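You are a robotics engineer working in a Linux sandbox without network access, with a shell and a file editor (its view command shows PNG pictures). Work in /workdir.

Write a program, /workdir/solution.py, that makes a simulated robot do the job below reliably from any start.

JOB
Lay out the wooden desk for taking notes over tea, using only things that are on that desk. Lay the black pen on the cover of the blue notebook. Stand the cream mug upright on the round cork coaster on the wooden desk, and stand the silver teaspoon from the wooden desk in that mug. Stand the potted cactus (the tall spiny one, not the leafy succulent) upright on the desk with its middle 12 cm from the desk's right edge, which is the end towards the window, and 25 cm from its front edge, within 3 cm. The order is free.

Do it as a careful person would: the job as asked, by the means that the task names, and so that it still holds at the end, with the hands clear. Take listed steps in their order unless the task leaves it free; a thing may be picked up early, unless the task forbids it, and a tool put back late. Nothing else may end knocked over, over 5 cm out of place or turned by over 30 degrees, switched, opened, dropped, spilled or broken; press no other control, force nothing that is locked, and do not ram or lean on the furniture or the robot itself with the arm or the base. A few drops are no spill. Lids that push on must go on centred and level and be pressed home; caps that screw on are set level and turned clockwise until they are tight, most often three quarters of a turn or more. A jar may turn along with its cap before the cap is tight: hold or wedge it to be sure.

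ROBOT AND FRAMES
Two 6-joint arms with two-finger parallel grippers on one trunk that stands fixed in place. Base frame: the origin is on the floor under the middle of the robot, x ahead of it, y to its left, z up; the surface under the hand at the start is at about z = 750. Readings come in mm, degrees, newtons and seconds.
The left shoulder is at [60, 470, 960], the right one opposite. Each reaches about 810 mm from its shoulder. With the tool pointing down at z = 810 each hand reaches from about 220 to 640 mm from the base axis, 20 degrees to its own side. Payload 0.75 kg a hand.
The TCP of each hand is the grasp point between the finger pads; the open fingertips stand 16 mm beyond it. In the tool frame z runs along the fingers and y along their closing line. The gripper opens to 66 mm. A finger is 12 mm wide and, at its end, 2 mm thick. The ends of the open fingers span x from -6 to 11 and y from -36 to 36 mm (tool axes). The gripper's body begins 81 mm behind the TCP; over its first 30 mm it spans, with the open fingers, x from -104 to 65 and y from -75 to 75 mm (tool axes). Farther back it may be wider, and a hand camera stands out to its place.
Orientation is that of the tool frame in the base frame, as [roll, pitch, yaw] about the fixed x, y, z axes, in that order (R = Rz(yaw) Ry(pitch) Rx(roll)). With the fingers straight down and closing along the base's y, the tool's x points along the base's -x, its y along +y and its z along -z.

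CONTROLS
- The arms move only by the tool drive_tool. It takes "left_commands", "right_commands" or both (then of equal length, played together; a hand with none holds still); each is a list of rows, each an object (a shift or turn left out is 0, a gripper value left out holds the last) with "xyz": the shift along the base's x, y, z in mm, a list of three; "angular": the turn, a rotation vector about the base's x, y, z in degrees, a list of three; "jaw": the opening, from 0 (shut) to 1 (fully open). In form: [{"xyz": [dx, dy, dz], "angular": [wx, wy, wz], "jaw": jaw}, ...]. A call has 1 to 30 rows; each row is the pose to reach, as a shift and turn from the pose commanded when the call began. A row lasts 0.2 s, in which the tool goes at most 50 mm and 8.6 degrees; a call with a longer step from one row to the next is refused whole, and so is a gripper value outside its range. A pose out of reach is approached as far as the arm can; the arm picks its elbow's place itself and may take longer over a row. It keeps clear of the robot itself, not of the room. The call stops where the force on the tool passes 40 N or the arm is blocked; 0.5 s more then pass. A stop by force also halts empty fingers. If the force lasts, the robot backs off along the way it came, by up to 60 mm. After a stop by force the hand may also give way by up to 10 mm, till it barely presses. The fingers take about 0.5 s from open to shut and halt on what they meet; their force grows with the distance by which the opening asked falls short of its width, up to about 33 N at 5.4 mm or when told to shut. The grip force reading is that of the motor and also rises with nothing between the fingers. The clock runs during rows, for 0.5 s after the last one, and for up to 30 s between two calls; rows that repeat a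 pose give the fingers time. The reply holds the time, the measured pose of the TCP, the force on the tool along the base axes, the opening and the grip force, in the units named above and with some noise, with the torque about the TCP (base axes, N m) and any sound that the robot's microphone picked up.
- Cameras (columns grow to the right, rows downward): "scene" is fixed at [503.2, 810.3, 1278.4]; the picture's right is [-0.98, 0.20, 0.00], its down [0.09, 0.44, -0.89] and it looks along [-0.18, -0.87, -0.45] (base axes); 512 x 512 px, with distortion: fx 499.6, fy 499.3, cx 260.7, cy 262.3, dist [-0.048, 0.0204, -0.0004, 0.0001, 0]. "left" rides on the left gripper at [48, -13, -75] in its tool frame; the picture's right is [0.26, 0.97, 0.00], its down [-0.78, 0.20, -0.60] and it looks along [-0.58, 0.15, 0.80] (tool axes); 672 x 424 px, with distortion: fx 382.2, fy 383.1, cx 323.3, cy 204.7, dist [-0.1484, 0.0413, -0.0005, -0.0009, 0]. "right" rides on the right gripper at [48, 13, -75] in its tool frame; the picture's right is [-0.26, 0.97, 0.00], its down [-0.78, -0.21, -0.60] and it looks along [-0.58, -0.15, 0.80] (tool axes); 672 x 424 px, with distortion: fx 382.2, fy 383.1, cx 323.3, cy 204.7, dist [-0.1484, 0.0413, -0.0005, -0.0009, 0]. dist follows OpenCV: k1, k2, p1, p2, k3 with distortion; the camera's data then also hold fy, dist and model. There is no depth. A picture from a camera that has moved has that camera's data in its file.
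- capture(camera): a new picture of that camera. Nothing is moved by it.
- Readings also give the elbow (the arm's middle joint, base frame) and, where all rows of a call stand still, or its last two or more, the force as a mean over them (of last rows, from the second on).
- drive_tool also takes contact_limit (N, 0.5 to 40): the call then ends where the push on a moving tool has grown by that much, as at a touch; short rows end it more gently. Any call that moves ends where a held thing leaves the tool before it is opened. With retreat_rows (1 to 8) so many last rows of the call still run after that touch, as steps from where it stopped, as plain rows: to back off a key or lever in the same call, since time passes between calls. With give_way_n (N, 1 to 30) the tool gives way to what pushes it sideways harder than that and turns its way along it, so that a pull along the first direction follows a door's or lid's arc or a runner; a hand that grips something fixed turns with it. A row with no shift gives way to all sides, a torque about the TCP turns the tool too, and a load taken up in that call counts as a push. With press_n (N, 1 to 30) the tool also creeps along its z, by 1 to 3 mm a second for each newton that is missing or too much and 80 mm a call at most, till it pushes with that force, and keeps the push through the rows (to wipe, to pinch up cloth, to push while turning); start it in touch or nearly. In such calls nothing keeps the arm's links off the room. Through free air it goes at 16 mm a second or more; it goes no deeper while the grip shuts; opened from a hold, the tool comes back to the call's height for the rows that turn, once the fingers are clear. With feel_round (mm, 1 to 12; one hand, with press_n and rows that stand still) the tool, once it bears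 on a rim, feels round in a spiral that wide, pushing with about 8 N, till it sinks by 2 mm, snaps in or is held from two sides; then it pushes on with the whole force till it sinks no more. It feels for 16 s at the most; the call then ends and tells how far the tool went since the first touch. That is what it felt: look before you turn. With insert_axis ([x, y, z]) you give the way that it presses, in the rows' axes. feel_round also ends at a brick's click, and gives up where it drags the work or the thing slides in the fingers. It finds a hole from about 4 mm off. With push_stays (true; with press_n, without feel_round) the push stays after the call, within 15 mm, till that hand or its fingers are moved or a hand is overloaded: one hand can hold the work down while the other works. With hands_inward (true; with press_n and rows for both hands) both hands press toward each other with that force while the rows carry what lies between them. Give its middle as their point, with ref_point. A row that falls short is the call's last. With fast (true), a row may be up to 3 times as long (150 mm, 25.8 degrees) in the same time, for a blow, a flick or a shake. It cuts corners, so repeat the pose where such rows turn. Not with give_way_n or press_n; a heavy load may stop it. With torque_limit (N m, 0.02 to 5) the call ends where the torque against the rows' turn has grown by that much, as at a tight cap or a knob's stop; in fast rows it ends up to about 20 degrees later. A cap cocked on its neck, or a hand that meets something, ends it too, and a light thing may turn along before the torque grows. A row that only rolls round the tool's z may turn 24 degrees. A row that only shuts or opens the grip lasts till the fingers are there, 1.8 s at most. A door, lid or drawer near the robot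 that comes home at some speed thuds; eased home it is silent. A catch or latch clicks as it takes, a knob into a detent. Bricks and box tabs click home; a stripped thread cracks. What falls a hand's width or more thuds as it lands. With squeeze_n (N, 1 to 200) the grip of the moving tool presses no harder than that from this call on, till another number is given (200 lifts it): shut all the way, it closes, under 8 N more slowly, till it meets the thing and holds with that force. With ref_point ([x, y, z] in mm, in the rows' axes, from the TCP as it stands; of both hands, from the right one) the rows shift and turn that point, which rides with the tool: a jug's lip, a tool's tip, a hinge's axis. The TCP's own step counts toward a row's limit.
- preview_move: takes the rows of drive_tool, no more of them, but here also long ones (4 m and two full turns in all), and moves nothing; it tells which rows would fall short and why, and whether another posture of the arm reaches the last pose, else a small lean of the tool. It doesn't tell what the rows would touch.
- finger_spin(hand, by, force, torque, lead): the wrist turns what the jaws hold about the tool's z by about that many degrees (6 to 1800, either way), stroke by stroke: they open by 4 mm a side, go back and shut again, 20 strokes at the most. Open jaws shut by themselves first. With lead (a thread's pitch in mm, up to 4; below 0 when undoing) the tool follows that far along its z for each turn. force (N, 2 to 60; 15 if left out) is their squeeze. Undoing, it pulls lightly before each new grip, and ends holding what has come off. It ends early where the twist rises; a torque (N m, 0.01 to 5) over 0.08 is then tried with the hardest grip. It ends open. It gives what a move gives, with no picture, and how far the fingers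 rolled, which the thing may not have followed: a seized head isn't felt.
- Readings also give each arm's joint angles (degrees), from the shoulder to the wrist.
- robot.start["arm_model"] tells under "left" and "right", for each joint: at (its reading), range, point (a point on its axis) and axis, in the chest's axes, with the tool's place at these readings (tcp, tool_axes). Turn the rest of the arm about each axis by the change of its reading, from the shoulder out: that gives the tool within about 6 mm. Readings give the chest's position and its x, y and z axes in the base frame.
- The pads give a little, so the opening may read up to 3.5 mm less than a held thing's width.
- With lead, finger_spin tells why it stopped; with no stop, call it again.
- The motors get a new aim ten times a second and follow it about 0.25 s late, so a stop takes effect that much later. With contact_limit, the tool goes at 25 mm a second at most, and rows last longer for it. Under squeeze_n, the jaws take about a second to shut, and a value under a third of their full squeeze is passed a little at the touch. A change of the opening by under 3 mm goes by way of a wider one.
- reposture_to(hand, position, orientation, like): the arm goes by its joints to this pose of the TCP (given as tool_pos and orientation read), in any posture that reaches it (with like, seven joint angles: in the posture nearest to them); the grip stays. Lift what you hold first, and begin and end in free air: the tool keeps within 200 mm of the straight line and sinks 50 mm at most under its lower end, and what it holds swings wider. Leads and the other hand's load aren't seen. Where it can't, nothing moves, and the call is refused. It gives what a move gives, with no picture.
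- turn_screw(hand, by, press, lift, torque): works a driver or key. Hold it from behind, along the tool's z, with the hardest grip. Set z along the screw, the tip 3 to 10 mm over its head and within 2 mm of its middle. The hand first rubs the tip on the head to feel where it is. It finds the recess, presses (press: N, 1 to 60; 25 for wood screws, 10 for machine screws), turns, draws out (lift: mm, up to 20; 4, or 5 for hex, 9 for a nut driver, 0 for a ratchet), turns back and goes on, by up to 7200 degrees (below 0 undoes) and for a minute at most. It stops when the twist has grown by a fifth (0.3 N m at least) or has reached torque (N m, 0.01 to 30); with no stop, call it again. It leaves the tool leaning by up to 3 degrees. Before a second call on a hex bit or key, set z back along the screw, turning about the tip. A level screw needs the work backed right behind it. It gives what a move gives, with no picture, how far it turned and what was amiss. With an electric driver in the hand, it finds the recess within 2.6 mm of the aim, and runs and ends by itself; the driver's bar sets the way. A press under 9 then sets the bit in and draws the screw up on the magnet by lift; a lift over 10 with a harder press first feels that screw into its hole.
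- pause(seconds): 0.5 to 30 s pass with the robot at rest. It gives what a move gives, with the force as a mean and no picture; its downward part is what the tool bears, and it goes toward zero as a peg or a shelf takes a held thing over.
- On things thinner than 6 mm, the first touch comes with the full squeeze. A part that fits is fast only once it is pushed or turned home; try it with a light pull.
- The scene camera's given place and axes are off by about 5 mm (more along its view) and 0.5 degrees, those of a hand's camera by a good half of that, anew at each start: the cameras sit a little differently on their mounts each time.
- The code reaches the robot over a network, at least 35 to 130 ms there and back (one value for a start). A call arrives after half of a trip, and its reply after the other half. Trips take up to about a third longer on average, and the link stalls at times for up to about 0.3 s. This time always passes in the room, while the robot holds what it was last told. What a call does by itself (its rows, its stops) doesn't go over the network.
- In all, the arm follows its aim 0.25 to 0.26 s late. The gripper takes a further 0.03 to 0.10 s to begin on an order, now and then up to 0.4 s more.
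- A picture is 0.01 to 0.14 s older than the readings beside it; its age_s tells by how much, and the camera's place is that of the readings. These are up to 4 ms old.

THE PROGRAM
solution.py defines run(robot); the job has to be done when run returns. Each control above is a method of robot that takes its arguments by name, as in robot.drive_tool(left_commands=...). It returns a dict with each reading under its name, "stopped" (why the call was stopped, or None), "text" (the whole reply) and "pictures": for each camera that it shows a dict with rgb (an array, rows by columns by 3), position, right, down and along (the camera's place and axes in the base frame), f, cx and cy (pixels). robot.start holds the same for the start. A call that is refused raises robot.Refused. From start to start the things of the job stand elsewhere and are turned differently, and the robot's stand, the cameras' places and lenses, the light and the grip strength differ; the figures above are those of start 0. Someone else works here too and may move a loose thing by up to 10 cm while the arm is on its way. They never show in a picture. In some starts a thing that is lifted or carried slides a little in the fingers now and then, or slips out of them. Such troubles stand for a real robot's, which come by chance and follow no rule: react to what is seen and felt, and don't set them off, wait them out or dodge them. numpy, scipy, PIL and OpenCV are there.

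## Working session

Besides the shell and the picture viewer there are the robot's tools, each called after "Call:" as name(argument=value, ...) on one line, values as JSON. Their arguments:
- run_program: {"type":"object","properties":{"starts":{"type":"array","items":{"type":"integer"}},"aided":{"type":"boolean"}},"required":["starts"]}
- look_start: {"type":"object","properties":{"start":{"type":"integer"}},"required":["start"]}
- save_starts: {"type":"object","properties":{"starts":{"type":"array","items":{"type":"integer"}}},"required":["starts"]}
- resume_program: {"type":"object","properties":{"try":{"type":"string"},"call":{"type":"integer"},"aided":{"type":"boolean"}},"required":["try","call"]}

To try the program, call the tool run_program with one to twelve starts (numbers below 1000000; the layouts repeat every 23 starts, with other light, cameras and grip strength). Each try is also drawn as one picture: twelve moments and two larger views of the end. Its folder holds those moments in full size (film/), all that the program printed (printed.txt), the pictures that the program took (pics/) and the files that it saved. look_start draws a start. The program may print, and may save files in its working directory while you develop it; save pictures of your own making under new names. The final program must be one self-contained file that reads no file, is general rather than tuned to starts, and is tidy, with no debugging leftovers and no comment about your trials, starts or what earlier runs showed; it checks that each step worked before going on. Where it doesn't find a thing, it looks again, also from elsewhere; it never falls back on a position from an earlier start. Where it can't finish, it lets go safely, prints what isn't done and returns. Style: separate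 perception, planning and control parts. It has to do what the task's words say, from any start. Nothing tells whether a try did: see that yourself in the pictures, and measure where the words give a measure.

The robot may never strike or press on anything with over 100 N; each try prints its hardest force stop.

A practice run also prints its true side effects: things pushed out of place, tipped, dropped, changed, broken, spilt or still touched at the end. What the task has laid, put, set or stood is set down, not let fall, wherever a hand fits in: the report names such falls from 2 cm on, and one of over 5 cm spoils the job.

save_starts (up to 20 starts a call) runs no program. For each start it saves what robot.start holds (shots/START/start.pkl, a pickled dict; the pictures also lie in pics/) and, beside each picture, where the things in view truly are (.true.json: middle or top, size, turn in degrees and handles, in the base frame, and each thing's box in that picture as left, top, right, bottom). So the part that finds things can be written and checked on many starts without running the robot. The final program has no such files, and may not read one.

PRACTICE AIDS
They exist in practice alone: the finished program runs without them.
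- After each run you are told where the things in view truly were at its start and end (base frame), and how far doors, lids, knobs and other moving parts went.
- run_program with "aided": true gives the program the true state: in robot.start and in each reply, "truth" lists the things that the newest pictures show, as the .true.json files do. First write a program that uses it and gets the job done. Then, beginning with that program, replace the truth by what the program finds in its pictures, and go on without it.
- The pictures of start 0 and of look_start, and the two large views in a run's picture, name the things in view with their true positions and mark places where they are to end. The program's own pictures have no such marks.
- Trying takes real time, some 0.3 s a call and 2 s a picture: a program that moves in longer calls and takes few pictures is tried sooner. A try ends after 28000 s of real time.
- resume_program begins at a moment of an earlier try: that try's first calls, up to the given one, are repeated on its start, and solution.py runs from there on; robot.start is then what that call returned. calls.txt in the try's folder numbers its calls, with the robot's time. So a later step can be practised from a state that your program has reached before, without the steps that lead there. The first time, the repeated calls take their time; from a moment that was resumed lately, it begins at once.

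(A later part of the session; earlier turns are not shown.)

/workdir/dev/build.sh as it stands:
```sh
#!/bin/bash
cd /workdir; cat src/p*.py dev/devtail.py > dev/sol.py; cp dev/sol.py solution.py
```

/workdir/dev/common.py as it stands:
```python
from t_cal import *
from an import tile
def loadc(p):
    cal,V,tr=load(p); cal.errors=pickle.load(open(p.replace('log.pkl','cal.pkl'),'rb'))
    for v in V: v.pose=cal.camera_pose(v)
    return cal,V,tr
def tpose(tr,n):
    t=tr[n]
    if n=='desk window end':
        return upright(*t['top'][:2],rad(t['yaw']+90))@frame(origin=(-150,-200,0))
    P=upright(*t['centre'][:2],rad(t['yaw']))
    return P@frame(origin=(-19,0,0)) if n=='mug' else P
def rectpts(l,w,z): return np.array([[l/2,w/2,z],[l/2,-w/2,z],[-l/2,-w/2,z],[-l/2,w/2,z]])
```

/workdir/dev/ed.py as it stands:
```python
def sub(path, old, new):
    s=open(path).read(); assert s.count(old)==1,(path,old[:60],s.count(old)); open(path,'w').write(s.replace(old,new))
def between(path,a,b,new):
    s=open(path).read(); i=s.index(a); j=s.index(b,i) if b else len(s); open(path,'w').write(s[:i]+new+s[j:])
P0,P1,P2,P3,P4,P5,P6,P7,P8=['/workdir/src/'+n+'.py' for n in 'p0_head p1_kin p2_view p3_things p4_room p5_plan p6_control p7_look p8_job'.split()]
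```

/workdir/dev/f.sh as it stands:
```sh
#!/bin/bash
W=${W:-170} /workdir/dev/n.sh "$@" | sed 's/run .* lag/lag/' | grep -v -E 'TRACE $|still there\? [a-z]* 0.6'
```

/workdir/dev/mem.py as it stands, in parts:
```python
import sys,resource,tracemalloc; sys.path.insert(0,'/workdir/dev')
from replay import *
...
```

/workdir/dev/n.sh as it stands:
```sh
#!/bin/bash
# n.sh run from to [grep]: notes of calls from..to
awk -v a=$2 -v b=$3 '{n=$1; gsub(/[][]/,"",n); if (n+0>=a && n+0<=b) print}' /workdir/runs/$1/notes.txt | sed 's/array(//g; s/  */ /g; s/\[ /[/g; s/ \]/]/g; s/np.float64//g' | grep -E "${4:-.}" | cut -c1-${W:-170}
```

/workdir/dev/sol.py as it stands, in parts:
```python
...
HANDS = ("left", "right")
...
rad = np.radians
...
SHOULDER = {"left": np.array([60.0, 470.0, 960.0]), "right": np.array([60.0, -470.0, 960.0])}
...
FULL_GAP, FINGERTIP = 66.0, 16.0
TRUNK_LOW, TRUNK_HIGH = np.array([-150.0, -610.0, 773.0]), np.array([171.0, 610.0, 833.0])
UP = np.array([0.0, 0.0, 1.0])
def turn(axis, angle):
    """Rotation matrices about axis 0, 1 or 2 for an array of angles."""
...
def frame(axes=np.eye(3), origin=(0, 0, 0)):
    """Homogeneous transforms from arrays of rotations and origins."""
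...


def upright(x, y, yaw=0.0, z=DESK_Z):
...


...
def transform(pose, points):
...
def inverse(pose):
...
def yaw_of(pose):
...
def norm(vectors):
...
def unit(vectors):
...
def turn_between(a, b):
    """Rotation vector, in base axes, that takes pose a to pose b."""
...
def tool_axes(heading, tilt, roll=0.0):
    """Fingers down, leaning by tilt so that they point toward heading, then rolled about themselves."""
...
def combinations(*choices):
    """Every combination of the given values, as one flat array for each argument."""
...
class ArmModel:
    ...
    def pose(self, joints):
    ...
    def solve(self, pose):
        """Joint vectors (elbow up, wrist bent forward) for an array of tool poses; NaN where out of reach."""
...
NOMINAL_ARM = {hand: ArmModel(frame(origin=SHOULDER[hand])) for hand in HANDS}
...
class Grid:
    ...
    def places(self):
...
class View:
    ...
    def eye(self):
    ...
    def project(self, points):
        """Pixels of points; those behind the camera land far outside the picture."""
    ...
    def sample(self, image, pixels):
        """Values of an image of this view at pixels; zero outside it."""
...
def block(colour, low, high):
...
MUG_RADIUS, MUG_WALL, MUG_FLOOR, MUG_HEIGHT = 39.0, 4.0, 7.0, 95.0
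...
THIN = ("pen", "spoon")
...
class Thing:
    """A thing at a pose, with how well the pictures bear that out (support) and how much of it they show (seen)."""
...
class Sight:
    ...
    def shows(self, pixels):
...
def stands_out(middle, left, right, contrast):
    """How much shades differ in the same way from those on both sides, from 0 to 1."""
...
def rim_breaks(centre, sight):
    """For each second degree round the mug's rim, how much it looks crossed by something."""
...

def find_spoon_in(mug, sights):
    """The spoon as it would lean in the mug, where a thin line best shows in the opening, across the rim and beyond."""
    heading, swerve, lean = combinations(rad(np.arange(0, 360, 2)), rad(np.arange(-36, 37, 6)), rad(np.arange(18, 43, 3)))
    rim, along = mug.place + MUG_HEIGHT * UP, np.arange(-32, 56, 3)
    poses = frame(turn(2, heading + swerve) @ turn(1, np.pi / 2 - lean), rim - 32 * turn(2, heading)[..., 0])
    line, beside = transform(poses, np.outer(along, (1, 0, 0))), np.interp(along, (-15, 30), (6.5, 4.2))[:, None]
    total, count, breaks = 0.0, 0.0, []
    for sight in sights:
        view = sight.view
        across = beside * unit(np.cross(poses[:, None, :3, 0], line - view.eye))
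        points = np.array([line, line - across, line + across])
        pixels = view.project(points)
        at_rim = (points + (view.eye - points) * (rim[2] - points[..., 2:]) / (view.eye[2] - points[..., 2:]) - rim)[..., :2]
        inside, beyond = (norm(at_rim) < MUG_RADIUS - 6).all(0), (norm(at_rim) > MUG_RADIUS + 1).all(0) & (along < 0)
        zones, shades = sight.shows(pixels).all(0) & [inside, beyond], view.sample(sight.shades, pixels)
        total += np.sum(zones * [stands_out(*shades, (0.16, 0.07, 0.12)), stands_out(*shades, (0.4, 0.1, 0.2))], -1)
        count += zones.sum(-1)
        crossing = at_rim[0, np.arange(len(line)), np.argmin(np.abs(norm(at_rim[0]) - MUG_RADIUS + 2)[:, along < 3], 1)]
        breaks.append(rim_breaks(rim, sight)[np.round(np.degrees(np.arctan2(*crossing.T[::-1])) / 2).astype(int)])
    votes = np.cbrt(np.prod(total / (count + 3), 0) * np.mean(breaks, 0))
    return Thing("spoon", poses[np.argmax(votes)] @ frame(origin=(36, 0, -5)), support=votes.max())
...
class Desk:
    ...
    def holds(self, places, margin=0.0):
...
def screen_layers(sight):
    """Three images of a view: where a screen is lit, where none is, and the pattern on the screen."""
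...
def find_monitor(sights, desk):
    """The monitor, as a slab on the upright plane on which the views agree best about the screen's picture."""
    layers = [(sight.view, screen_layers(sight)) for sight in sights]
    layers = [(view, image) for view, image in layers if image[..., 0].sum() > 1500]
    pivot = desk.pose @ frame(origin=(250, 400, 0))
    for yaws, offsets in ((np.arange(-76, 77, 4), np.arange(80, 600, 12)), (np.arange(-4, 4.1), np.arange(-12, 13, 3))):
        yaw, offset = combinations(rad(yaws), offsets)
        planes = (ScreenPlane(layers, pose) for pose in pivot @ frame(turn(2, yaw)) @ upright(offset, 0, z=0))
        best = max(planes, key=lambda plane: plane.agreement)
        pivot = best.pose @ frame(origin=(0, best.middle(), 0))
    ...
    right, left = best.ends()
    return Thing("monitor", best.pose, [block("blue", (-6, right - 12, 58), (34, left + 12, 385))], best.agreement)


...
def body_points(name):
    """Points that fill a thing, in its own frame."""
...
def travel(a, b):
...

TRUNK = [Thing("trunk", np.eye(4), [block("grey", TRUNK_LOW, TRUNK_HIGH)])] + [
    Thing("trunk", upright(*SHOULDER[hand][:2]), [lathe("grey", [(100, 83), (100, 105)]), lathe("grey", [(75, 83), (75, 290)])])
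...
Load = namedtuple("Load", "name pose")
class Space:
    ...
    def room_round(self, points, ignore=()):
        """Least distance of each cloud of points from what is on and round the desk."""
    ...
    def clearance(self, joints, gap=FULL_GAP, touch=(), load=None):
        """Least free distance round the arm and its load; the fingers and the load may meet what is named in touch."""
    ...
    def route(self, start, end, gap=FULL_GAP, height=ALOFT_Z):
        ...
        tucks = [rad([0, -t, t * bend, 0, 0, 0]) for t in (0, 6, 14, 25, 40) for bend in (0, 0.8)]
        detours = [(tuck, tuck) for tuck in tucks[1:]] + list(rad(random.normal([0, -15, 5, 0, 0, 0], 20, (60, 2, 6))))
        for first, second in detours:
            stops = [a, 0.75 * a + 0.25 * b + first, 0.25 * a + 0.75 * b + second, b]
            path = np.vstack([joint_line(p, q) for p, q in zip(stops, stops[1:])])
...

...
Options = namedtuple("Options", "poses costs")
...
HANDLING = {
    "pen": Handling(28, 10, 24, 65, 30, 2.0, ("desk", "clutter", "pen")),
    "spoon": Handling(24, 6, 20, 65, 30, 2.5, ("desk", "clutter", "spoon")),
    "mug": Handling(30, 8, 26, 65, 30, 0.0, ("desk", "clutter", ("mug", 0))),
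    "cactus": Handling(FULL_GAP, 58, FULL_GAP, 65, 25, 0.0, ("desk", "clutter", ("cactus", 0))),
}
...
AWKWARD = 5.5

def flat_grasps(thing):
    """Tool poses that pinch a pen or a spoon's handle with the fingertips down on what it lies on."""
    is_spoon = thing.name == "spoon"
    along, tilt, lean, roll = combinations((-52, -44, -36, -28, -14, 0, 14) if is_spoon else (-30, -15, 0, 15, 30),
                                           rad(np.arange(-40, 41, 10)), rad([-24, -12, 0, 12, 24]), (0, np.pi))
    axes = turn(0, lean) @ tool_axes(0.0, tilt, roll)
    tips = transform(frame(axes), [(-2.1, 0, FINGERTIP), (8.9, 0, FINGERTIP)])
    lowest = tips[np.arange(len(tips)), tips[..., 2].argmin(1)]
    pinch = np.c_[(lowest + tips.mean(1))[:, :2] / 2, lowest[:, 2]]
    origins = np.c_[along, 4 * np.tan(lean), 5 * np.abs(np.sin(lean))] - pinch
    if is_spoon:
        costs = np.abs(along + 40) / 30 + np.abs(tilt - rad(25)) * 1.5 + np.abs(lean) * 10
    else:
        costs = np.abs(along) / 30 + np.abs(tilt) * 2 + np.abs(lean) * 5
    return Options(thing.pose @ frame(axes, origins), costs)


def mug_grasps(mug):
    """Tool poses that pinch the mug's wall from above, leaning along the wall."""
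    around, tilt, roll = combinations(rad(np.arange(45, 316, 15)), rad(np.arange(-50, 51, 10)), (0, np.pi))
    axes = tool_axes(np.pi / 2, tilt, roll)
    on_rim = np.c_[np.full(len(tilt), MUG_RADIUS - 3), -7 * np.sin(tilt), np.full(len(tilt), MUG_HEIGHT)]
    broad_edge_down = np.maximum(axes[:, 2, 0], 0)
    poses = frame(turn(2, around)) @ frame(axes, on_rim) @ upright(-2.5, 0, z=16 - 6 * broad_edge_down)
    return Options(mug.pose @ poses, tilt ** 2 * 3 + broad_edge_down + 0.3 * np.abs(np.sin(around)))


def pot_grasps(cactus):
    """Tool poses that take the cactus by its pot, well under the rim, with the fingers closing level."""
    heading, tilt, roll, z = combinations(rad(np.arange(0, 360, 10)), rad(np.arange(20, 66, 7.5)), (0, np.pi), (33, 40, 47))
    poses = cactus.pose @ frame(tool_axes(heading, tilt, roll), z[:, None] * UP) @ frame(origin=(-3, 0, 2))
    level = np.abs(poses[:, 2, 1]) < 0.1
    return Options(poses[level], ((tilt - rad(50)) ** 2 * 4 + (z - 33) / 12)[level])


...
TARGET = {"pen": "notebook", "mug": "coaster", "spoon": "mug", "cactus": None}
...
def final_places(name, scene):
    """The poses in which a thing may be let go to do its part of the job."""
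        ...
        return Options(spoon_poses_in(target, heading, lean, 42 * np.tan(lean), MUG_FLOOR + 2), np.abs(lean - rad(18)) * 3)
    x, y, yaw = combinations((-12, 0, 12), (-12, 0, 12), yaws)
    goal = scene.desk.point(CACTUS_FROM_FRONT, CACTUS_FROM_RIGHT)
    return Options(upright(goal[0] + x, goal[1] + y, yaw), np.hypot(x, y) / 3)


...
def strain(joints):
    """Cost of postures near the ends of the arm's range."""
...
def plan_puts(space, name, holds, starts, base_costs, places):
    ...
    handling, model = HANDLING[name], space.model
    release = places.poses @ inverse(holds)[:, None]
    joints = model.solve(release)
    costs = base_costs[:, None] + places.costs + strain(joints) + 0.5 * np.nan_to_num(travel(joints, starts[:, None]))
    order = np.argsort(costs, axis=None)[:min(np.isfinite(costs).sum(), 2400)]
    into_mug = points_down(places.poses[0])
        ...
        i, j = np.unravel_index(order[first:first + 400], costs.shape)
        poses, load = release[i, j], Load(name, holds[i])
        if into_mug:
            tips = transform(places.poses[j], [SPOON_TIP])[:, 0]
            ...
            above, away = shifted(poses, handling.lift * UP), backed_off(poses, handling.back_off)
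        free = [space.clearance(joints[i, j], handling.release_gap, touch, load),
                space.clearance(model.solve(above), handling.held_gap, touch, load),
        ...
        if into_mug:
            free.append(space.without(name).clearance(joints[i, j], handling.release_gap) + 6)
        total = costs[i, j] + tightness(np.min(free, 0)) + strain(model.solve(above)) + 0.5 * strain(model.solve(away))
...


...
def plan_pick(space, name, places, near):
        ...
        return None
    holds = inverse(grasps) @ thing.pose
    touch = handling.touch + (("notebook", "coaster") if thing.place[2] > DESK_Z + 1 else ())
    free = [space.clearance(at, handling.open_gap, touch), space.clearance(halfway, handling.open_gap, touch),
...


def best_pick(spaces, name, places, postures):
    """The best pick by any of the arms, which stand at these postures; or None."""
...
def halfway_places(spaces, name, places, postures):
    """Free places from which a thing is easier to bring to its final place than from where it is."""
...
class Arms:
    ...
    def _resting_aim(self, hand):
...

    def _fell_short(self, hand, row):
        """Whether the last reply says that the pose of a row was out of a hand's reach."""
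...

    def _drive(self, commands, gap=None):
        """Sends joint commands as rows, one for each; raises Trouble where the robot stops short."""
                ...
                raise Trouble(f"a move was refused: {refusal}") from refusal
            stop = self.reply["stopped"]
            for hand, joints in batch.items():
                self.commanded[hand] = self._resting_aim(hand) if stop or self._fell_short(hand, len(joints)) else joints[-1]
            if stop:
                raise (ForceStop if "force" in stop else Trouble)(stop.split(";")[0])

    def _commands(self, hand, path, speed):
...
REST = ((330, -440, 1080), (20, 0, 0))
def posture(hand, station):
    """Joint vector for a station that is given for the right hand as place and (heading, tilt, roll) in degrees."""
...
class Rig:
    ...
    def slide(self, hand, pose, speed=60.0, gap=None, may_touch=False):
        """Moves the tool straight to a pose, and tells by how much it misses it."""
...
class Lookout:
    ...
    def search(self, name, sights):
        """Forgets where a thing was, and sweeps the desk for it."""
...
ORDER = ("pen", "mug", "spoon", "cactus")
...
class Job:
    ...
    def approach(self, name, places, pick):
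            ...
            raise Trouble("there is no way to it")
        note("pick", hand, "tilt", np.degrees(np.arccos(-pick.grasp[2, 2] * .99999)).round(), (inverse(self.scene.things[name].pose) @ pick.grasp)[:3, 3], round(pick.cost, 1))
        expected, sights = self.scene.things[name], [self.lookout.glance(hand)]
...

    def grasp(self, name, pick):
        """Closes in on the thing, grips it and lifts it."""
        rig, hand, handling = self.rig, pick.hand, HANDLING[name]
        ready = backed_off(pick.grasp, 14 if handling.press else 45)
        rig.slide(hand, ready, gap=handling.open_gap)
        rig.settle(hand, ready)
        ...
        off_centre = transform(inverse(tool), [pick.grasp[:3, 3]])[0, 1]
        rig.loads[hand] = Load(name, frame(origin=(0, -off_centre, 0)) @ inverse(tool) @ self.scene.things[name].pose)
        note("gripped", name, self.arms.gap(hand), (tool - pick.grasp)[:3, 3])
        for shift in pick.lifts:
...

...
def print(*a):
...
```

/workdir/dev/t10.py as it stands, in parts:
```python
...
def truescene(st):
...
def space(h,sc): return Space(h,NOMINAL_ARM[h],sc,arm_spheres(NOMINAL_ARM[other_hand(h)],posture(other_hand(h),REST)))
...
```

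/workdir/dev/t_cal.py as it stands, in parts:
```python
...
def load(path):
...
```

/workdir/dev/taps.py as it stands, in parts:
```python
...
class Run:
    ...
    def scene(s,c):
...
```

```bash
cd /workdir && cat > /tmp/e.py <<'E'
import sys; sys.path.insert(0,'/workdir/dev')
from ed import *
between(P3,'def find_spoon_in(',None,'''def spoon_votes(rim, poses, sights):
    """How well a thin line along each pose's x shows in the mug's opening, across its rim and beyond it."""
    along = np.arange(-32, 56, 3)
    line, beside = transform(poses, np.outer(along, (1, 0, 0))), np.interp(along, (-15, 30), (6.5, 4.2))[:, None]
    total, count, breaks = 0.0, 0.0, []
    for sight in sights:
        view = sight.view
        across = beside * unit(np.cross(poses[:, None, :3, 0], line - view.eye))
        points = np.array([line, line - across, line + across])
        pixels = view.project(points)
        at_rim = (points + (view.eye - points) * (rim[2] - points[..., 2:]) / (view.eye[2] - points[..., 2:]) - rim)[..., :2]
        inside, beyond = (norm(at_rim) < MUG_RADIUS - 6).all(0), (norm(at_rim) > MUG_RADIUS + 1).all(0) & (along < 0)
        zones, shades = sight.shows(pixels).all(0) & [inside, beyond], view.sample(sight.shades, pixels)
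        total += np.sum(zones * [stands_out(*shades, (0.16, 0.07, 0.12)), stands_out(*shades, (0.4, 0.1, 0.2))], -1)
        count += zones.sum(-1)
        crossing = at_rim[0, np.arange(len(line)), np.argmin(np.abs(norm(at_rim[0]) - MUG_RADIUS + 2)[:, along < 3], 1)]
        breaks.append(rim_breaks(rim, sight)[np.round(np.degrees(np.arctan2(*crossing.T[::-1])) / 2).astype(int)])
    return np.cbrt(np.prod(total / (count + 3), 0) * np.mean(breaks, 0))


def find_spoon_in(mug, sights):
    """The spoon as it would lean on the mug's rim, where the pictures bear that out best."""
    heading, swerve, lean = combinations(rad(np.arange(0, 360, 2)), rad(np.arange(-36, 37, 6)), rad(np.arange(18, 43, 3)))
    rim = mug.place + MUG_HEIGHT * UP
    poses = frame(turn(2, heading + swerve) @ turn(1, np.pi / 2 - lean), rim - 32 * turn(2, heading)[..., 0])
    votes = np.concatenate([spoon_votes(rim, some, sights) for some in np.array_split(poses, 12)])
    return Thing("spoon", poses[np.argmax(votes)] @ frame(origin=(36, 0, -5)), support=votes.max())


''')
sub(P4,'''    layers = [(sight.view, screen_layers(sight)) for sight in sights]
    layers = [(view, image) for view, image in layers if image[..., 0].sum() > 1500]
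''','''    layers = [(sight.view, image) for sight, image in zip(sights, map(screen_layers, sights)) if image[..., 0].sum() > 1500]
''')
sub(P5,'''    release = places.poses @ inverse(holds)[:, None]
    joints = model.solve(release)
    costs = base_costs[:, None] + places.costs + strain(joints) + 0.5 * np.nan_to_num(travel(joints, starts[:, None]))
''','''    costs, tools = base_costs[:, None] + places.costs, inverse(holds)
    for some in np.array_split(np.flatnonzero(base_costs < np.inf), costs.size // 30000 + 1):
        joints = model.solve(places.poses @ tools[some, None])
        costs[some] += strain(joints) + 0.5 * np.nan_to_num(travel(joints, starts[some, None]))
''')
sub(P5,"        poses, load = release[i, j], Load(name, holds[i])\n","        poses, load = places.poses[j] @ tools[i], Load(name, holds[i])\n")
sub(P5,"        free = [space.clearance(joints[i, j], handling.release_gap, touch, load),","        free = [space.clearance(model.solve(poses), handling.release_gap, touch, load),")
sub(P5,"clearance(joints[i, j], handling.release_gap) + 6)","clearance(model.solve(poses), handling.release_gap) + 6)")
sub(P5,'''TRUNK = [Thing("trunk", np.eye(4), [block("grey", TRUNK_LOW, TRUNK_HIGH)])] + [''','''TRUNK = [Thing("trunk", np.eye(4), [block("grey", TRUNK_LOW, TRUNK_HIGH), block("grey", (-900, -380, 0), (0, 380, 2000))])] + [''')
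sub(P5,'''        detours = [(tuck, tuck) for tuck in tucks[1:]] + list(rad(random.normal([0, -15, 5, 0, 0, 0], 20, (60, 2, 6))))
''','''        detours = [(tuck, tuck) for tuck in tucks[1:]]
        detours += sorted(rad(random.normal([0, -15, 5, 0, 0, 0], 20, (80, 2, 6))), key=lambda pair: travel(pair, 0).sum())
''')
between(P6,'    def _fell_short(','    def _drive(','''    def _short_rows(self, hand):
        """The rows whose poses, as the last reply says, were out of a hand's reach."""
        remark = re.search(hand + r" hand out of reach[^:]*: row ([\\d, ]+)", self.reply["text"])
        return [int(row) for row in re.findall(r"\\d+", remark[1])] if remark else []

    def _gave_up(self, hand, aim):
        """Whether the last move ended early for want of reach, which leaves a hand far from its aim."""
        wished, reached = NOMINAL_ARM[hand].pose(np.array([aim, self._resting_aim(hand)]))
        return bool(self._short_rows(hand)) and (norm((wished - reached)[:3, 3]) > 22 or norm(turn_between(wished, reached)) > rad(8))

''')
sub(P6,'''            stop = self.reply["stopped"]
            for hand, joints in batch.items():
                self.commanded[hand] = self._resting_aim(hand) if stop or self._fell_short(hand, len(joints)) else joints[-1]
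''','''            stop = self.reply["stopped"]
            if not stop and any(self._gave_up(hand, joints[-1]) for hand, joints in batch.items()):
                stop = "the arm does not reach that far"
            for hand, joints in batch.items():
                self.commanded[hand] = self._resting_aim(hand) if stop or len(joints) in self._short_rows(hand) else joints[-1]
''')
E
python3 /tmp/e.py && dev/build.sh && cat dev/t8.py | head -20 && cd dev && time python3 -c "
import os; os.chdir('/workdir'); import sys; sys.path.insert(0,'dev'); import runpy; runpy.run_path('dev/t10.py',run_name='__main__')"
```

```text
from common import *
from scipy.optimize import least_squares
from builtins import print
TN={'mug':'mug','cactus':'potted cactus','notebook':'notebook','coaster':'coaster','pen':'pen','spoon':'teaspoon'}
def gauge(F,tr):
    A=np.array([F[n].place[:2] for n in TN if F.get(n)]); B=np.array([tpose(tr,TN[n])[:2,3] for n in TN if F.get(n)])
    x=least_squares(lambda x:(A@turn(2,x[2]/500)[:2,:2].T+x[:2]-B).ravel(),np.zeros(3),loss='cauchy',f_scale=2).x
    return upright(x[0],x[1],x[2]/500,0)
if __name__=='__main__':
  for p in sys.argv[1:]:
    cal,V,tr=loadc(p); S=[Sight(v) for v in V if v.camera!='scene']; D=inverse(tpose(tr,'desk window end'))
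    def allowed(pl):
        u=pl@D[:2,:2].T+D[:2,3]; return (u>0).all(-1)&(u[...,0]<700)
    F={}; t=time.time()
    for n in TN:
        for s in S: s.leave_out([F[k] for k in('mug','cactus') if F.get(k)])
        F[n]=find_thing(n,S,Grid((130,-620),(880,520),2. if n in('pen','spoon') else 3.),allowed)
    G=gauge(F,tr); print(p,'%.1fs'%(time.time()-t),'gauge',G[:2,3],np.degrees(yaw_of(G)).round(2))
    for n,f in F.items():
        E=inverse(tpose(tr,TN[n]))@G@f.pose
 0 pen l 2.0 t 0/ 0  -2  | mug l 2.4 t30/30  81  | spoon r 2.9 t20/50 -42  | cactus r 2.2 t58/58  32  0.9s
 1 pen l 1.4 t 0/ 0  -2  | mug l 1.5 t20/20  80  | spoon r 5.3 t23/51 -42  | cactus r 3.1 t58/58  32  1.1s
 2 pen l 1.6 t 0/ 0  -2  | mug r 2.0 t20/20  80  | spoon r 3.1 t20/50 -34  | cactus r 2.2 t58/58  32  1.0s
 3 pen l 2.0 t10/10   3  | mug l 4.4 t40/40  82  | spoon r 3.1 t20/50 -33  | cactus r 2.4 t50/50  32  0.8s
 4 pen l 2.9 t 0/ 0  32  | mug l 4.1 t40/40  82  | spoon r 3.0 t30/40 -34  | cactus r 1.7 t50/50  32  1.0s
 5 pen l 2.1 t 0/ 0  -2* | mug l 5.4 t50/50  84  | spoon r 4.7 t 0/70 -38  | cactus r 1.7 t50/50  32  0.9s
 6 pen l 1.6 t 0/ 0  -2  | mug l 2.7 t30/30  81  | spoon l 6.4 t16/60 -33  | cactus r 1.8 t50/50  32  0.9s
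 7 pen l 3.3 t12/12  -2* | mug r 1.8 t20/20  80  | spoon [direct None via ('r', 5.9, array([ 368.00, -285.00]), array([ 30.00,   0.00,  30.00]))]r 2.9 t30/40 -34  | cactus r 1.6 t50/50  32  13.0s
 8 pen l 1.2 t 0/ 0  -2  | mug l 3.7 t30/30  81  | spoon l 3.5 t10/60 -33  | cactus r 2.8 t50/50  32  0.8s
 9 pen r 3.6 t12/12   2  | mug r 2.0 t20/20  80  | spoon r 3.7 t 0/70 -38  | cactus r 2.1 t50/50  32* 0.9s
10 pen r 2.3 t20/20  -2  | mug r 2.1 t30/30  81  | spoon r 3.1 t30/40 -33  | cactus r 2.4 t58/58  32  0.9s
11 pen l 1.7 t 0/ 0   2  | mug l 5.1 t40/40  82  | spoon r 3.3 t20/50 -34  | cactus r 1.8 t50/50  32  0.8s
12 pen l 3.0 t16/16   3  | mug r 2.0 t30/30  81  | spoon r 3.0 t30/40 -34  | cactus r 3.4 t50/50  32  0.7s
13 pen l 1.9 t10/10  -2  | mug r 2.7 t30/30  81  | spoon l 3.8 t10/60 -33  | cactus r 2.3 t58/58  32  0.8s
14 pen l 2.4 t20/20  -2  | mug r 3.0 t30/30  81  | spoon r 2.8 t30/40 -34  | cactus r 2.2 t58/58  32  0.8s
15 pen l 2.5 t20/20   3  | mug l 4.5 t40/40  82  | spoon r 4.3 t10/80 -46  | cactus r 3.5 t58/58  32  0.8s
16 pen l 2.9 t30/30  -3  | mug r 2.9 t30/30  81  | spoon r 3.7 t 0/70 -34  | cactus r 1.6 t50/50  32  1.0s
17 pen l 3.2 t16/16   2  | mug l 3.5 t40/40  82  | spoon r 3.5 t10/60 -34  | cactus r 1.7 t50/50  32  0.9s
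18 pen l 1.3 t 0/ 0  -2  | mug l 4.2 t40/40  82  | spoon r 3.6 t 0/70 -42  | cactus r 1.7 t50/50  32  0.8s
19 pen l 2.7 t12/12  -2  | mug l 2.1 t20/20  80  | spoon [direct None via ('r', 3.6, array([ 329.00, -131.00]), array([ 30.00,   0.00,  30.00]))]r 2.9 t30/40 -34  | cactus r 2.1 t58/58  32  16.0s
20 pen l 2.8 t 0/ 0   2  | mug r 2.0 t20/20  80  | spoon [direct 8.3 via ('r', 2.9, array([ 346.00, -229.00]), array([ 15.00,   0.00,  30.00]))]r 3.2 t20/50 -34  | cactus r 1.7 t50/50  32  13.3s
21 pen l 2.0 t10/10  -3  | mug l 4.0 t40/40  82  | spoon r 3.5 t10/60 -41  | cactus r 2.0 t50/50  32  0.8s
22 pen l 4.1 t32/32   2  | mug l 2.7 t40/40  82  | spoon r 3.6 t30/40 -34  | cactus r 1.8 t50/50  32  0.9s
real	1m0.418s
user	1m0.368s
sys	0m0.145s
```

```bash
cd /workdir && cat > /tmp/a.py <<'E'
import pickle,glob,re
for d in sorted(glob.glob('runs/0*')):
    if '111' in d: continue
    try: st,log=pickle.load(open(d+'/rec.pkl','rb'))
    except Exception as e: continue
    for i,(n,k,o) in enumerate(log):
        if isinstance(o,str): continue
        for l in o['text'].split('\n'):
            if 'out of reach' in l or 'leant' in l: print(d[5:],i+1,[len(v) for v in k.values() if isinstance(v,list)],l.replace('out of reach, approached as far as the arm can','')[:200])
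E
python3 /tmp/a.py | tail -22; python3 dev/mem.py runs/017_start103 current
```

```text
011_start1 333 [5] left hand : row 4 (row 4: the arm would meet the robot's body; short by 4.0 mm and 0.0 degrees)
011_start7 92 [7] right hand : row 3 (row 3: the arm would meet the robot's body; short by 7.0 mm and 0.0 degrees)
011_start7 97 [7] right hand : row 4 (row 4: the arm would meet the robot's body; short by 8.0 mm and 0.0 degrees)
011_start7 107 [10] right hand : row 8 (row 8: the arm would meet the robot's body; short by 13.0 mm and 0.0 degrees)
011_start7 122 [12] right hand : row 11 (row 11: the arm would meet the robot's body; short by 6.0 mm and 0.0 degrees)
011_start7 135 [15] right hand : row 3 (row 3: the arm is stretched; short by 30.0 mm and 4.0 degrees)
011_start7 150 [28] right hand : row 1 (row 1: the arm is stretched; short by 41.0 mm and 1.0 degrees)
011_start7 156 [9] right hand : row 5 (row 5: the arm would meet the robot's body; short by 5.0 mm and 0.0 degrees)
011_start7 161 [10] right hand : row 10 (row 10: the arm would meet the robot's body; short by 3.0 mm and 0.0 degrees)
011_start7 171 [10] right hand : row 7 (row 7: the arm would meet the robot's body; short by 10.0 mm and 1.0 degrees)
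011_start7 184 [15] right hand : row 2 (row 2: the arm is stretched; short by 13.0 mm and 1.0 degrees)
017_start93 148 [7] right hand : row 3 (row 3: the arm would meet the robot's body; short by 10.0 mm and 0.0 degrees)
base 126 126
cpu 107 calls 160
{'TRUE': (138, 138, 133, 431), 'moved': (213, 204, 29, 347), 'desk': (224, 195, 29, 430), 'monitor': (271, 262, 29, 400), 'search': (262, 187, 29, 333), 'relocate': (293, 188, 29, 430), 'plan': (195, 107, 29, 430), 'still the': (162, 158, 158, 431), 'pick': (136, 136, 123, 431), 'confirm': (172, 143, 124, 431), 'grasp mis': (138, 138, 131, 431), 'gripped': (138, 138, 133, 431), 'TRUE held': (173, 144, 138, 431), 'in grip': (179, 150, 139, 431), 'put miss': (141, 141, 142, 431), 'stands': (153, 141, 145, 431), 'dip': (131, 131, 108, 431), 'standing ': (185, 158, 158, 431)}
end 160 431 431
```

```bash
cd /workdir && cat > dev/t15.py <<'E'
# spoon / pen dropped at random places: which plans are there
from t10 import *
rs=np.random.default_rng(int(sys.argv[2])); n=sys.argv[1]; out=[]; kinds={}
t0=time.time()
for st in range(23):
    for k in range(2):
        sc=truescene(st)
        for m in ORDER[:ORDER.index(n)]:
            P=final_places(m,sc).poses; sc.things[m]=Thing(m,P[rs.integers(len(P))])
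        for _ in range(200):
            f=rs.uniform(0.3,1.3); c=sc.things[n].place*(1-f)+f*sc.things[TARGET[n]].place+rs.normal(0,60,3); P=upright(c[0],c[1],rs.uniform(0,6.28)); pts=transform(P,body_points(n))
            if space('left',sc).room_round(pts,(n,))>2 and sc.desk.holds(pts,5).all(): break
        else: continue
        sc.things[n]=Thing(n,P)
        S=[space(h,sc) for h in HANDS]; R={h:posture(h,REST) for h in HANDS}
        p=best_pick(S,n,final_places(n,sc),R); via=''
        if p is None or p.cost>AWKWARD+1:
            hw=halfway_places(S,n,final_places(n,sc),R); f=hw and best_pick(S,n,hw,R)
            if f and (p is None or f.cost<p.cost-1): p=f; via='via '
        if p is None: kind='NONE'
        else:
            y=(inverse(P)@p.grasp)[:3,1]; kind=via+'l%.0f s%.0f'%(abs(np.degrees(np.arcsin(y[2]))),abs(np.degrees(np.arctan(y[0]/y[1]))))
        kinds[kind]=kinds.get(kind,0)+1
        if p is None: out.append('%d:%s y%.0f r%.0f room%.0f'%(st,P[:2,3].round().astype(int),np.degrees(yaw_of(P)),min(norm((P[:3,3]-SHOULDER[h])[:2]) for h in HANDS),space('left',sc).room_round(pts,(n,))))
print(n,sorted(kinds.items()),*out,'%.0fs'%(time.time()-t0),sep=' | ')
E
nproc; python3 dev/t15.py spoon 0
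```

```text
2
spoon | [('NONE', 2), ('l0 s0', 32), ('l12 s0', 2), ('via l0 s0', 7), ('via l12 s0', 2), ('via l24 s0', 1)] | 3:[591  -6] y86 r705 room43 | 18:[443 -34] y-80 r581 room5 | 129s
```

```bash
cd /workdir && cat > /tmp/e.py <<'E'
import sys; sys.path.insert(0,'/workdir/dev')
from ed import *
between(P5,'def flat_grasps(','def mug_grasps(','''def flat_grasps(thing):
    """Tool poses that pinch a pen or a spoon's handle with the fingertips down on what it lies on.

    The fingers tilt along the thing; at a cost they also lean across it, or close askew.
    """
    is_spoon = thing.name == "spoon"
    choices = np.array(combinations((-52, -44, -36, -28, -14, 0, 14) if is_spoon else (-30, -15, 0, 15, 30), rad(np.arange(-50, 51, 10)),
                                    rad([-24, -12, 0, 12, 24]), rad([-40, -20, 0, 20, 40]), (0, np.pi)))
    along, tilt, lean, skew, roll = choices[:, choices[2] * choices[3] == 0]
    axes = turn(0, lean) @ tool_axes(skew, tilt, roll)
    tips = transform(frame(axes), [(-2.1, 0, FINGERTIP), (8.9, 0, FINGERTIP)])
    lowest = tips[np.arange(len(tips)), tips[..., 2].argmin(1)]
    pinch = np.c_[(lowest + tips.mean(1))[:, :2] / 2, lowest[:, 2]]
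    origins = np.c_[along, 4 * np.tan(lean), 5 * np.abs(np.sin(lean))] - pinch
    if is_spoon:
        costs = np.abs(along + 40) / 30 + np.abs(tilt - rad(25)) * 1.5 + np.abs(lean) * 14
    else:
        costs = np.abs(along) / 30 + np.abs(tilt) * 2 + np.abs(lean) * 5
    return Options(thing.pose @ frame(axes, origins), costs + np.abs(skew) * 4 + (np.abs(tilt) > rad(45)))


def skew_of(thing, grasps):
    """By how much fingers that shut on a thin thing turn it, till it lies square between them."""
    closing = grasps[..., :2, 1] @ thing.pose[:2, :2]
    return np.arctan(-closing[..., 0] / closing[..., 1]) if thing.name in THIN else np.zeros(grasps.shape[:-2])


def pinched(thing, grasps):
    """The poses of a thing once the fingers have shut on it."""
    pinch = transform(grasps, [(3, 0, FINGERTIP - 3)])[..., 0, :]
    return frame(turn(2, skew_of(thing, grasps)), pinch) @ frame(origin=-pinch) @ thing.pose


''')
sub(P5,"    holds = inverse(grasps) @ thing.pose\n","    holds = inverse(grasps) @ pinched(thing, grasps)\n")
sub(P8,'''        rig, hand, handling = self.rig, pick.hand, HANDLING[name]
''','''        rig, hand, handling, thing = self.rig, pick.hand, HANDLING[name], self.scene.things[name]
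''')
sub(P8,"rig.slide(hand, ready, gap=handling.open_gap)","rig.slide(hand, ready, gap=handling.open_gap + 16 * abs(skew_of(thing, pick.grasp)))")
sub(P8,"@ inverse(tool) @ self.scene.things[name].pose)\n        note","@ inverse(tool) @ pinched(thing, pick.grasp))\n        note")
sub(P8,'''round(pick.cost, 1))''','''round(pick.cost, 1), "skew", np.degrees(skew_of(self.scene.things[name], pick.grasp)).round(), "lean", np.degrees(np.arcsin(pick.grasp[2, 1])).round())''')
sub(P5,"combinations((-12, 0, 12), (-12, 0, 12), yaws)","combinations((-9, 0, 9), (-9, 0, 9), yaws)")
sub(P5,"np.hypot(x, y) / 3)","np.hypot(x, y) / 2.5)")
E
python3 /tmp/e.py && dev/build.sh && (python3 dev/t15.py spoon 0 & python3 dev/t10.py | cut -c1-200; wait)
```

```text
 0 pen l 2.0 t 0/ 0  -2  | mug l 2.4 t30/30  81  | spoon r 2.9 t20/50 -42  | cactus r 2.2 t58/58  32  1.3s
 1 pen l 1.4 t 0/ 0  -2  | mug l 1.5 t20/20  80  | spoon r 6.1 t23/51 -42  | cactus r 3.1 t58/58  32  1.4s
 2 pen l 1.6 t 0/ 0  -2  | mug r 2.0 t20/20  80  | spoon r 3.1 t20/50 -34  | cactus r 2.2 t58/58  32  1.4s
 3 pen l 2.0 t10/10   3  | mug l 4.4 t40/40  82  | spoon r 3.1 t20/50 -33  | cactus r 2.4 t50/50  32  1.2s
 4 pen l 2.9 t 0/ 0  32  | mug l 4.1 t40/40  82  | spoon r 3.0 t30/40 -34  | cactus r 1.7 t50/50  32  1.4s
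 5 pen l 2.1 t 0/ 0  -2* | mug l 5.4 t50/50  84  | spoon r 4.7 t 0/70 -38  | cactus r 1.7 t50/50  32  1.4s
 6 pen l 1.6 t 0/ 0  -2  | mug l 2.7 t30/30  81  | spoon [direct 7.3 via ('r', 5.5, array([277.00, -86.00]), array([  0.00,   0.00,  30.00]))]l 3.1 t20/50 -41  | cactus r 1.8 t50/50  32  27.8s
 7 pen l 3.3 t12/12  -2* | mug r 1.8 t20/20  80  | spoon [direct None via ('r', 5.8, array([ 318.00, -285.00]), array([ 30.00,   0.00,  30.00]))]r 2.8 t30/40 -34  | cactus r 1.6 t50/50  32  21.4s
 8 pen l 1.2 t 0/ 0  -2  | mug l 3.7 t30/30  81  | spoon l 3.5 t10/60 -33  | cactus r 2.8 t50/50  32  1.3s
 9 pen r 3.6 t12/12   2  | mug r 2.0 t20/20  80  | spoon r 3.7 t 0/70 -38  | cactus r 2.1 t50/50  32* 1.4s
10 pen r 2.3 t20/20  -2  | mug r 2.1 t30/30  81  | spoon r 3.1 t30/40 -33  | cactus r 2.4 t58/58  32  1.2s
11 pen l 1.7 t 0/ 0   2  | mug l 5.1 t40/40  82  | spoon r 3.3 t20/50 -34  | cactus r 1.8 t50/50  32  1.1s
12 pen l 3.0 t16/16   3  | mug r 2.0 t30/30  81  | spoon r 3.0 t30/40 -34  | cactus r 3.4 t50/50  32  1.2s
13 pen l 1.9 t10/10  -2  | mug r 2.7 t30/30  81  | spoon l 3.8 t10/60 -33  | cactus r 2.3 t58/58  32  1.3s
14 pen l 2.4 t20/20  -2  | mug r 3.0 t30/30  81  | spoon r 2.8 t30/40 -34  | cactus r 2.2 t58/58  32  1.2s
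15 pen l 2.5 t20/20   3  | mug l 4.5 t40/40  82  | spoon r 4.3 t10/80 -46  | cactus r 3.5 t58/58  32  1.4s
16 pen l 2.9 t30/30  -3  | mug r 2.9 t30/30  81  | spoon r 3.7 t 0/70 -34  | cactus r 1.6 t50/50  32  1.5s
17 pen l 3.2 t16/16   2  | mug l 3.5 t40/40  82  | spoon r 3.5 t10/60 -34  | cactus r 1.7 t50/50  32  1.4s
18 pen l 1.3 t 0/ 0  -2  | mug l 4.2 t40/40  82  | spoon r 3.6 t 0/70 -42  | cactus r 1.7 t50/50  32  1.3s
19 pen l 2.7 t12/12  -2  | mug l 2.1 t20/20  80  | spoon [direct None via ('r', 3.6, array([ 329.00, -131.00]), array([ 30.00,   0.00,  30.00]))]r 2.9 t30/40 -34  | cactus r 2.1 t58/58  32  25.7s
20 pen l 2.8 t 0/ 0   2  | mug r 2.0 t20/20  80  | spoon [direct 7.2 via ('r', 2.9, array([ 346.00, -229.00]), array([ 15.00,   0.00,  30.00]))]r 3.2 t20/50 -34  | cactus r 1.7 t50/50  32  19.0s
21 pen l 2.0 t10/10  -3  | mug l 4.0 t40/40  82  | spoon r 3.5 t10/60 -41  | cactus r 2.0 t50/50  32  0.9s
22 pen l 4.1 t32/32   2  | mug l 2.7 t40/40  82  | spoon r 3.6 t30/40 -34  | cactus r 1.8 t50/50  32  1.0s
spoon | [('NONE', 2), ('l0 s0', 32), ('l0 s20', 2), ('via l0 s0', 6), ('via l0 s20', 1), ('via l0 s40', 1), ('via l12 s0', 1), ('via l24 s0', 1)] | 3:[591  -6] y86 r705 room43 | 18:[443 -34] y-80 r581 room5 | 182s
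```

```bash
cd /workdir && dev/f.sh 017_start93 105 160 | grep -v -E "moved|still" | head -60; echo; dev/f.sh 017_start99 100 160 'cactus|desk|stands|put miss' | tail -22
```

```text
[108] relocate mug [390. -26. 756.] [([390.4, -27.8, 756.]), 0.25, 0.47, 1.0), ([390.4, -27.8, 756.]), 0.23, 0.46, 1.0), ([390.4, -24.2, 756.]), 0.18, 0.3, 1.0), ([441.2,
[108] plan spoon ('right', 4.85)
[111] relocate spoon [222. -159. 750.] [([224.8, -154. , 750.]), 0.63, 0.81, 1.0), ([224.7, -153.8, 750.]), 0.41, 0.81, 1.0), ([220.4, -173.3, 750.]), 0.29, 0.55, 1.0), (
[112] pick right tilt 23.0 [-50.08 2.23 16.45] 4.6
[113] confirm spoon [-1. -4. 0.] -0.0 0.89 0.38
[120] grasp miss [2.45 1.54 1.12] [-1.48 -1.69 -2.14]
[122] gripped spoon 0.0 [2.95 1.07 0.65]
[122] PRINT spoon: the fingers do not hold it
[123] TRUE held spoon [224.0, -155.0, 757.0] off [-3.1 -0.4 1.] in tool [1.2 3. 0.] tilt 2 believed 0 gap 0.0
[124] TRUE teaspoon [222.0, -154.0, 757.0] yaw -103.0 tilt 5 was [224.0, -155.0, 757.0]
[128] relocate spoon [227. -155. 750.] [([220.8, -155.9, 750.]), 0.6, 0.77, 1.0), ([220.6, -156.1, 750.]), 0.38, 0.77, 1.0), ([223.5, -144.8, 750.]), 0.28, 0.53, 1.0), ([
[128] plan spoon ('right', 5.0)
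[130] relocate spoon [221. -156. 750.] [([221.6, -154. , 750.]), 0.59, 0.78, 1.0), ([221.1, -156.3, 750.]), 0.4, 0.8, 1.0), ([217.6, -170.3, 750.]), 0.34, 0.6, 1.0), ([21
[131] pick right tilt 32.0 [-38.67 2.67 18.95] 4.9
[132] confirm spoon [-0.7 -2.1 0.] -0.7 0.82 0.97
[135] grasp miss [1.41 1.3 1.17] [0.72 0.77 -1.99]
[137] gripped spoon 0.0 [2.39 1.61 1.67]
[137] PRINT spoon: the fingers do not hold it
[138] TRUE held spoon [221.0, -155.0, 757.0] off [-1.9 -0.5 0.9] in tool [-1.1 -1.9 0.] tilt 2 believed 0 gap 0.0
[139] TRUE teaspoon [217.0, -154.0, 757.0] yaw -102.0 tilt 18 was [221.0, -155.0, 757.0]
[143] relocate spoon [223. -154. 750.] [([216.4, -154. , 750.]), 0.52, 0.75, 1.0), ([216.4, -154. , 750.]), 0.38, 0.75, 1.0), ([212. , -167.6, 750.]), 0.28, 0.57, 1.0), (
[143] plan spoon ('right', 5.43)
[145] relocate spoon [216. -154. 750.] [([215.6, -156. , 750.]), 0.55, 0.78, 1.0), ([215.6, -156.5, 750.]), 0.39, 0.79, 1.0), ([212.4, -167.2, 750.]), 0.29, 0.58, 1.0), (
[146] pick right tilt 10.0 [-48.72 0. 17.3] 5.4
[147] confirm spoon [-0.4 -1.8 0.] -0.2 0.68 1.0
[153] grasp miss [0.54 1.28 -1.26] [1.57 0.2 1.01]
[155] gripped spoon 8.1 [-0.36 1.85 -0.88]
[156] TRUE held spoon [216.0, -152.0, 770.0] off [0.6 2.8 0.9] in tool [2.7 -0.1 -1.3] tilt 16 believed 0 gap 8.1
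[157] TRUE held spoon [216.0, -153.0, 786.0] off [0.6 2.2 0.2] in tool [2.2 0. -0.6] tilt 16 believed 0 gap 8.1
[158] TRUE held spoon [386.0, 5.0, 930.0] off [0.4 4. -0.7] in tool [1.3 1.4 3.6] tilt 71 believed 69 gap 8.1
[160] TRUE held spoon [387.0, 6.0, 930.0] off [-0.4 4.4 -1.] in tool [1.4 0.6 4.3] tilt 71 believed 69 gap 8.1

[125] put miss 9 [0.61 0.01 0.94]
[126] put miss -2 [-0.13 0.1 1.04]
[153] put miss 9 [2.32 -0.88 -0.32]
[154] put miss -2 [-0.82 0.02 0.72]
```

```bash
cd /workdir && cat > dev/picks.py <<'E'
import glob,re,sys
for d in sorted(glob.glob(sys.argv[1])):
    try: L=open(d+'/notes.txt').read().split('\n')
    except: continue
    p=m=None
    for l in L:
        l=re.sub(r' +',' ',l).replace('[ ','[')
        if '] pick ' in l: p=l
        if 'grasp miss' in l: m=l.split('miss')[1].split(']')[0]
        if '] gripped ' in l and ('spoon' in l or 'pen' in l):
            y=float(re.search(r'tilt \S+ \[(\S+) (\S+)',p)[2]); g=float(l.split()[3])
            if abs(y)>0.3 or g<3 or len(sys.argv)>2: print(d[5:],p,'miss',m,']',' '.join(l.split()[2:]))
E
python3 dev/picks.py 'runs/0*'
```

```text
Traceback (most recent call last):
  File "/workdir/dev/picks.py", line 11, in <module>
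    y=float(re.search(r'tilt \S+ \[(\S+) (\S+)',p)[2]); g=float(l.split()[3])
            ~~~~~~~~~^^^^^^^^^^^^^^^^^^^^^^^^^^^^^
TypeError: expected string or bytes-like object, got 'NoneType'
```

```bash
cd /workdir && python3 dev/picks.py 'runs/01*' | cut -c1-150
```

```text
011_start7 [36] pick left tilt 12.0 [0.65 -2.48 16.69] 2.0 miss  [1.46 1.04 3.65 ] pen 8.7 [2.07 -0.16 1.87]
011_start9 [26] pick right tilt 12.0 [0.65 -2.48 16.69] 2.1 miss  [0.37 0.43 1.83 ] pen 8.5 [1.09 1.21 0.34]
013_start1 [37] pick left tilt 0.0 [-0.65 0. 16. ] 0.9 miss  [-0.46 -0.13 0.17 ] pen 0.0 [-0.86 -0.23 0.18]
013_start1 [55] pick left tilt 23.0 [-6.08 -2.23 16.45] 3.0 miss  [2.66 0.41 2.97 ] pen 8.4 [3.47 1.21 3.16]
013_start1 [108] pick right tilt 23.0 [-50.08 2.23 16.45] 4.6 miss  [3.16 2.03 1.79 ] spoon 0.0 [4.79 3.27 3.9 ]
013_start1 [123] pick right tilt 23.0 [-43.69 2.71 18.72] 4.6 miss  [2.67 3.74 1.64 ] spoon 0.0 [2.08 4.36 2.43]
013_start1 [138] pick right tilt 32.0 [-38.67 2.67 18.95] 4.9 miss  [3.07 3.08 1.52 ] spoon 0.0 [2.87 3.28 2.9 ]
013_start1 [186] pick right tilt 23.0 [-50.08 2.23 16.45] 5.3 miss  [2.12 1.37 1.47 ] spoon 0.0 [2.29 2.26 2.54]
013_start1 [200] pick right tilt 16.0 [-39.42 2.4 16.81] 5.4 miss  [1.85 0.04 1.68 ] spoon 7.2 [1.92 -0.85 1.39]
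013_start6 [98] pick right tilt 12.0 [-44.65 2.48 16.69] 5.6 miss  [1.09 -0.74 1.83 ] spoon 0.0 [0.59 0.05 2.43]
013_start6 [114] pick right tilt 12.0 [-36.65 2.48 16.69] 6.0 miss  [1.86 -0.49 1.8  ] spoon 7.2 [1.76 -0.2 1.89]
013_start7 [54] pick left tilt 12.0 [0.65 -2.48 16.69] 2.1 miss  [0.17 1.25 3.86 ] pen 8.7 [-0.04 1.24 3.66]
013_start7 [113] pick right tilt 16.0 [17.42 -2.4 16.81] 6.5 miss  [1.7 0.27 2.36 ] spoon 4.2 [2.01 -0.29 2.63]
013_start9 [32] pick right tilt 12.0 [0.65 -2.48 16.69] 2.1 miss  [0.03 -1.35 2.78 ] pen 8.6 [0.34 -1.15 2.89]
015_start12 [33] pick left tilt 16.0 [-3.28 -2.65 17.96] 2.3 miss  [3.5 -1.82 3.86 ] pen 9.0 [3.53 -3.82 2.18]
016_start19 [37] pick left tilt 12.0 [-0.65 -2.48 16.69] 2.1 miss  [1.24 -1.05 2.82 ] pen 8.8 [1.24 -1.46 2.12]
017_start107 [136] pick right tilt 38.0 [-33.33 5.11 18.76] 10.3 miss  [2.34 -0.67 4.27 ] spoon 0.0 [2.4 -0.15 3.44]
017_start107 [157] pick right tilt 38.0 [-25.33 5.11 18.76] 13.6 miss  [2.4 -1.45 4.39 ] spoon 0.0 [1.97 -0.32 4.08]
017_start111 [38] pick left tilt 12.0 [-0.65 -2.48 16.69] 2.1 miss  [1.86 0.66 3.55 ] pen 8.4 [1.45 0.86 2.14]
017_start93 [54] pick left tilt 24.0 [-0.65 -4.73 16.65] 3.0 miss  [3.31 1.64 5.2  ] pen 8.1 [0.78 -0.37 4.62]
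017_start93 [112] pick right tilt 23.0 [-50.08 2.23 16.45] 4.6 miss  [2.45 1.54 1.12 ] spoon 0.0 [2.95 1.07 0.65]
017_start93 [131] pick right tilt 32.0 [-38.67 2.67 18.95] 4.9 miss  [1.41 1.3 1.17 ] spoon 0.0 [2.39 1.61 1.67]
017_start98 [96] pick right tilt 12.0 [-44.65 2.48 16.69] 5.6 miss  [1.86 0.11 1.07 ] spoon 1.6 [1.26 0.11 0.16]
017_start99 [48] pick left tilt 12.0 [0.65 -2.48 16.69] 2.1 miss  [2.12 -4.15 4.11 ] pen 8.6 [2.02 -4.65 4.2 ]
017_start99 [105] pick right tilt 16.0 [17.42 -2.4 16.81] 6.6 miss  [0.62 0.27 0.78 ] spoon 4.1 [-0.1 1.13 0.27]
```

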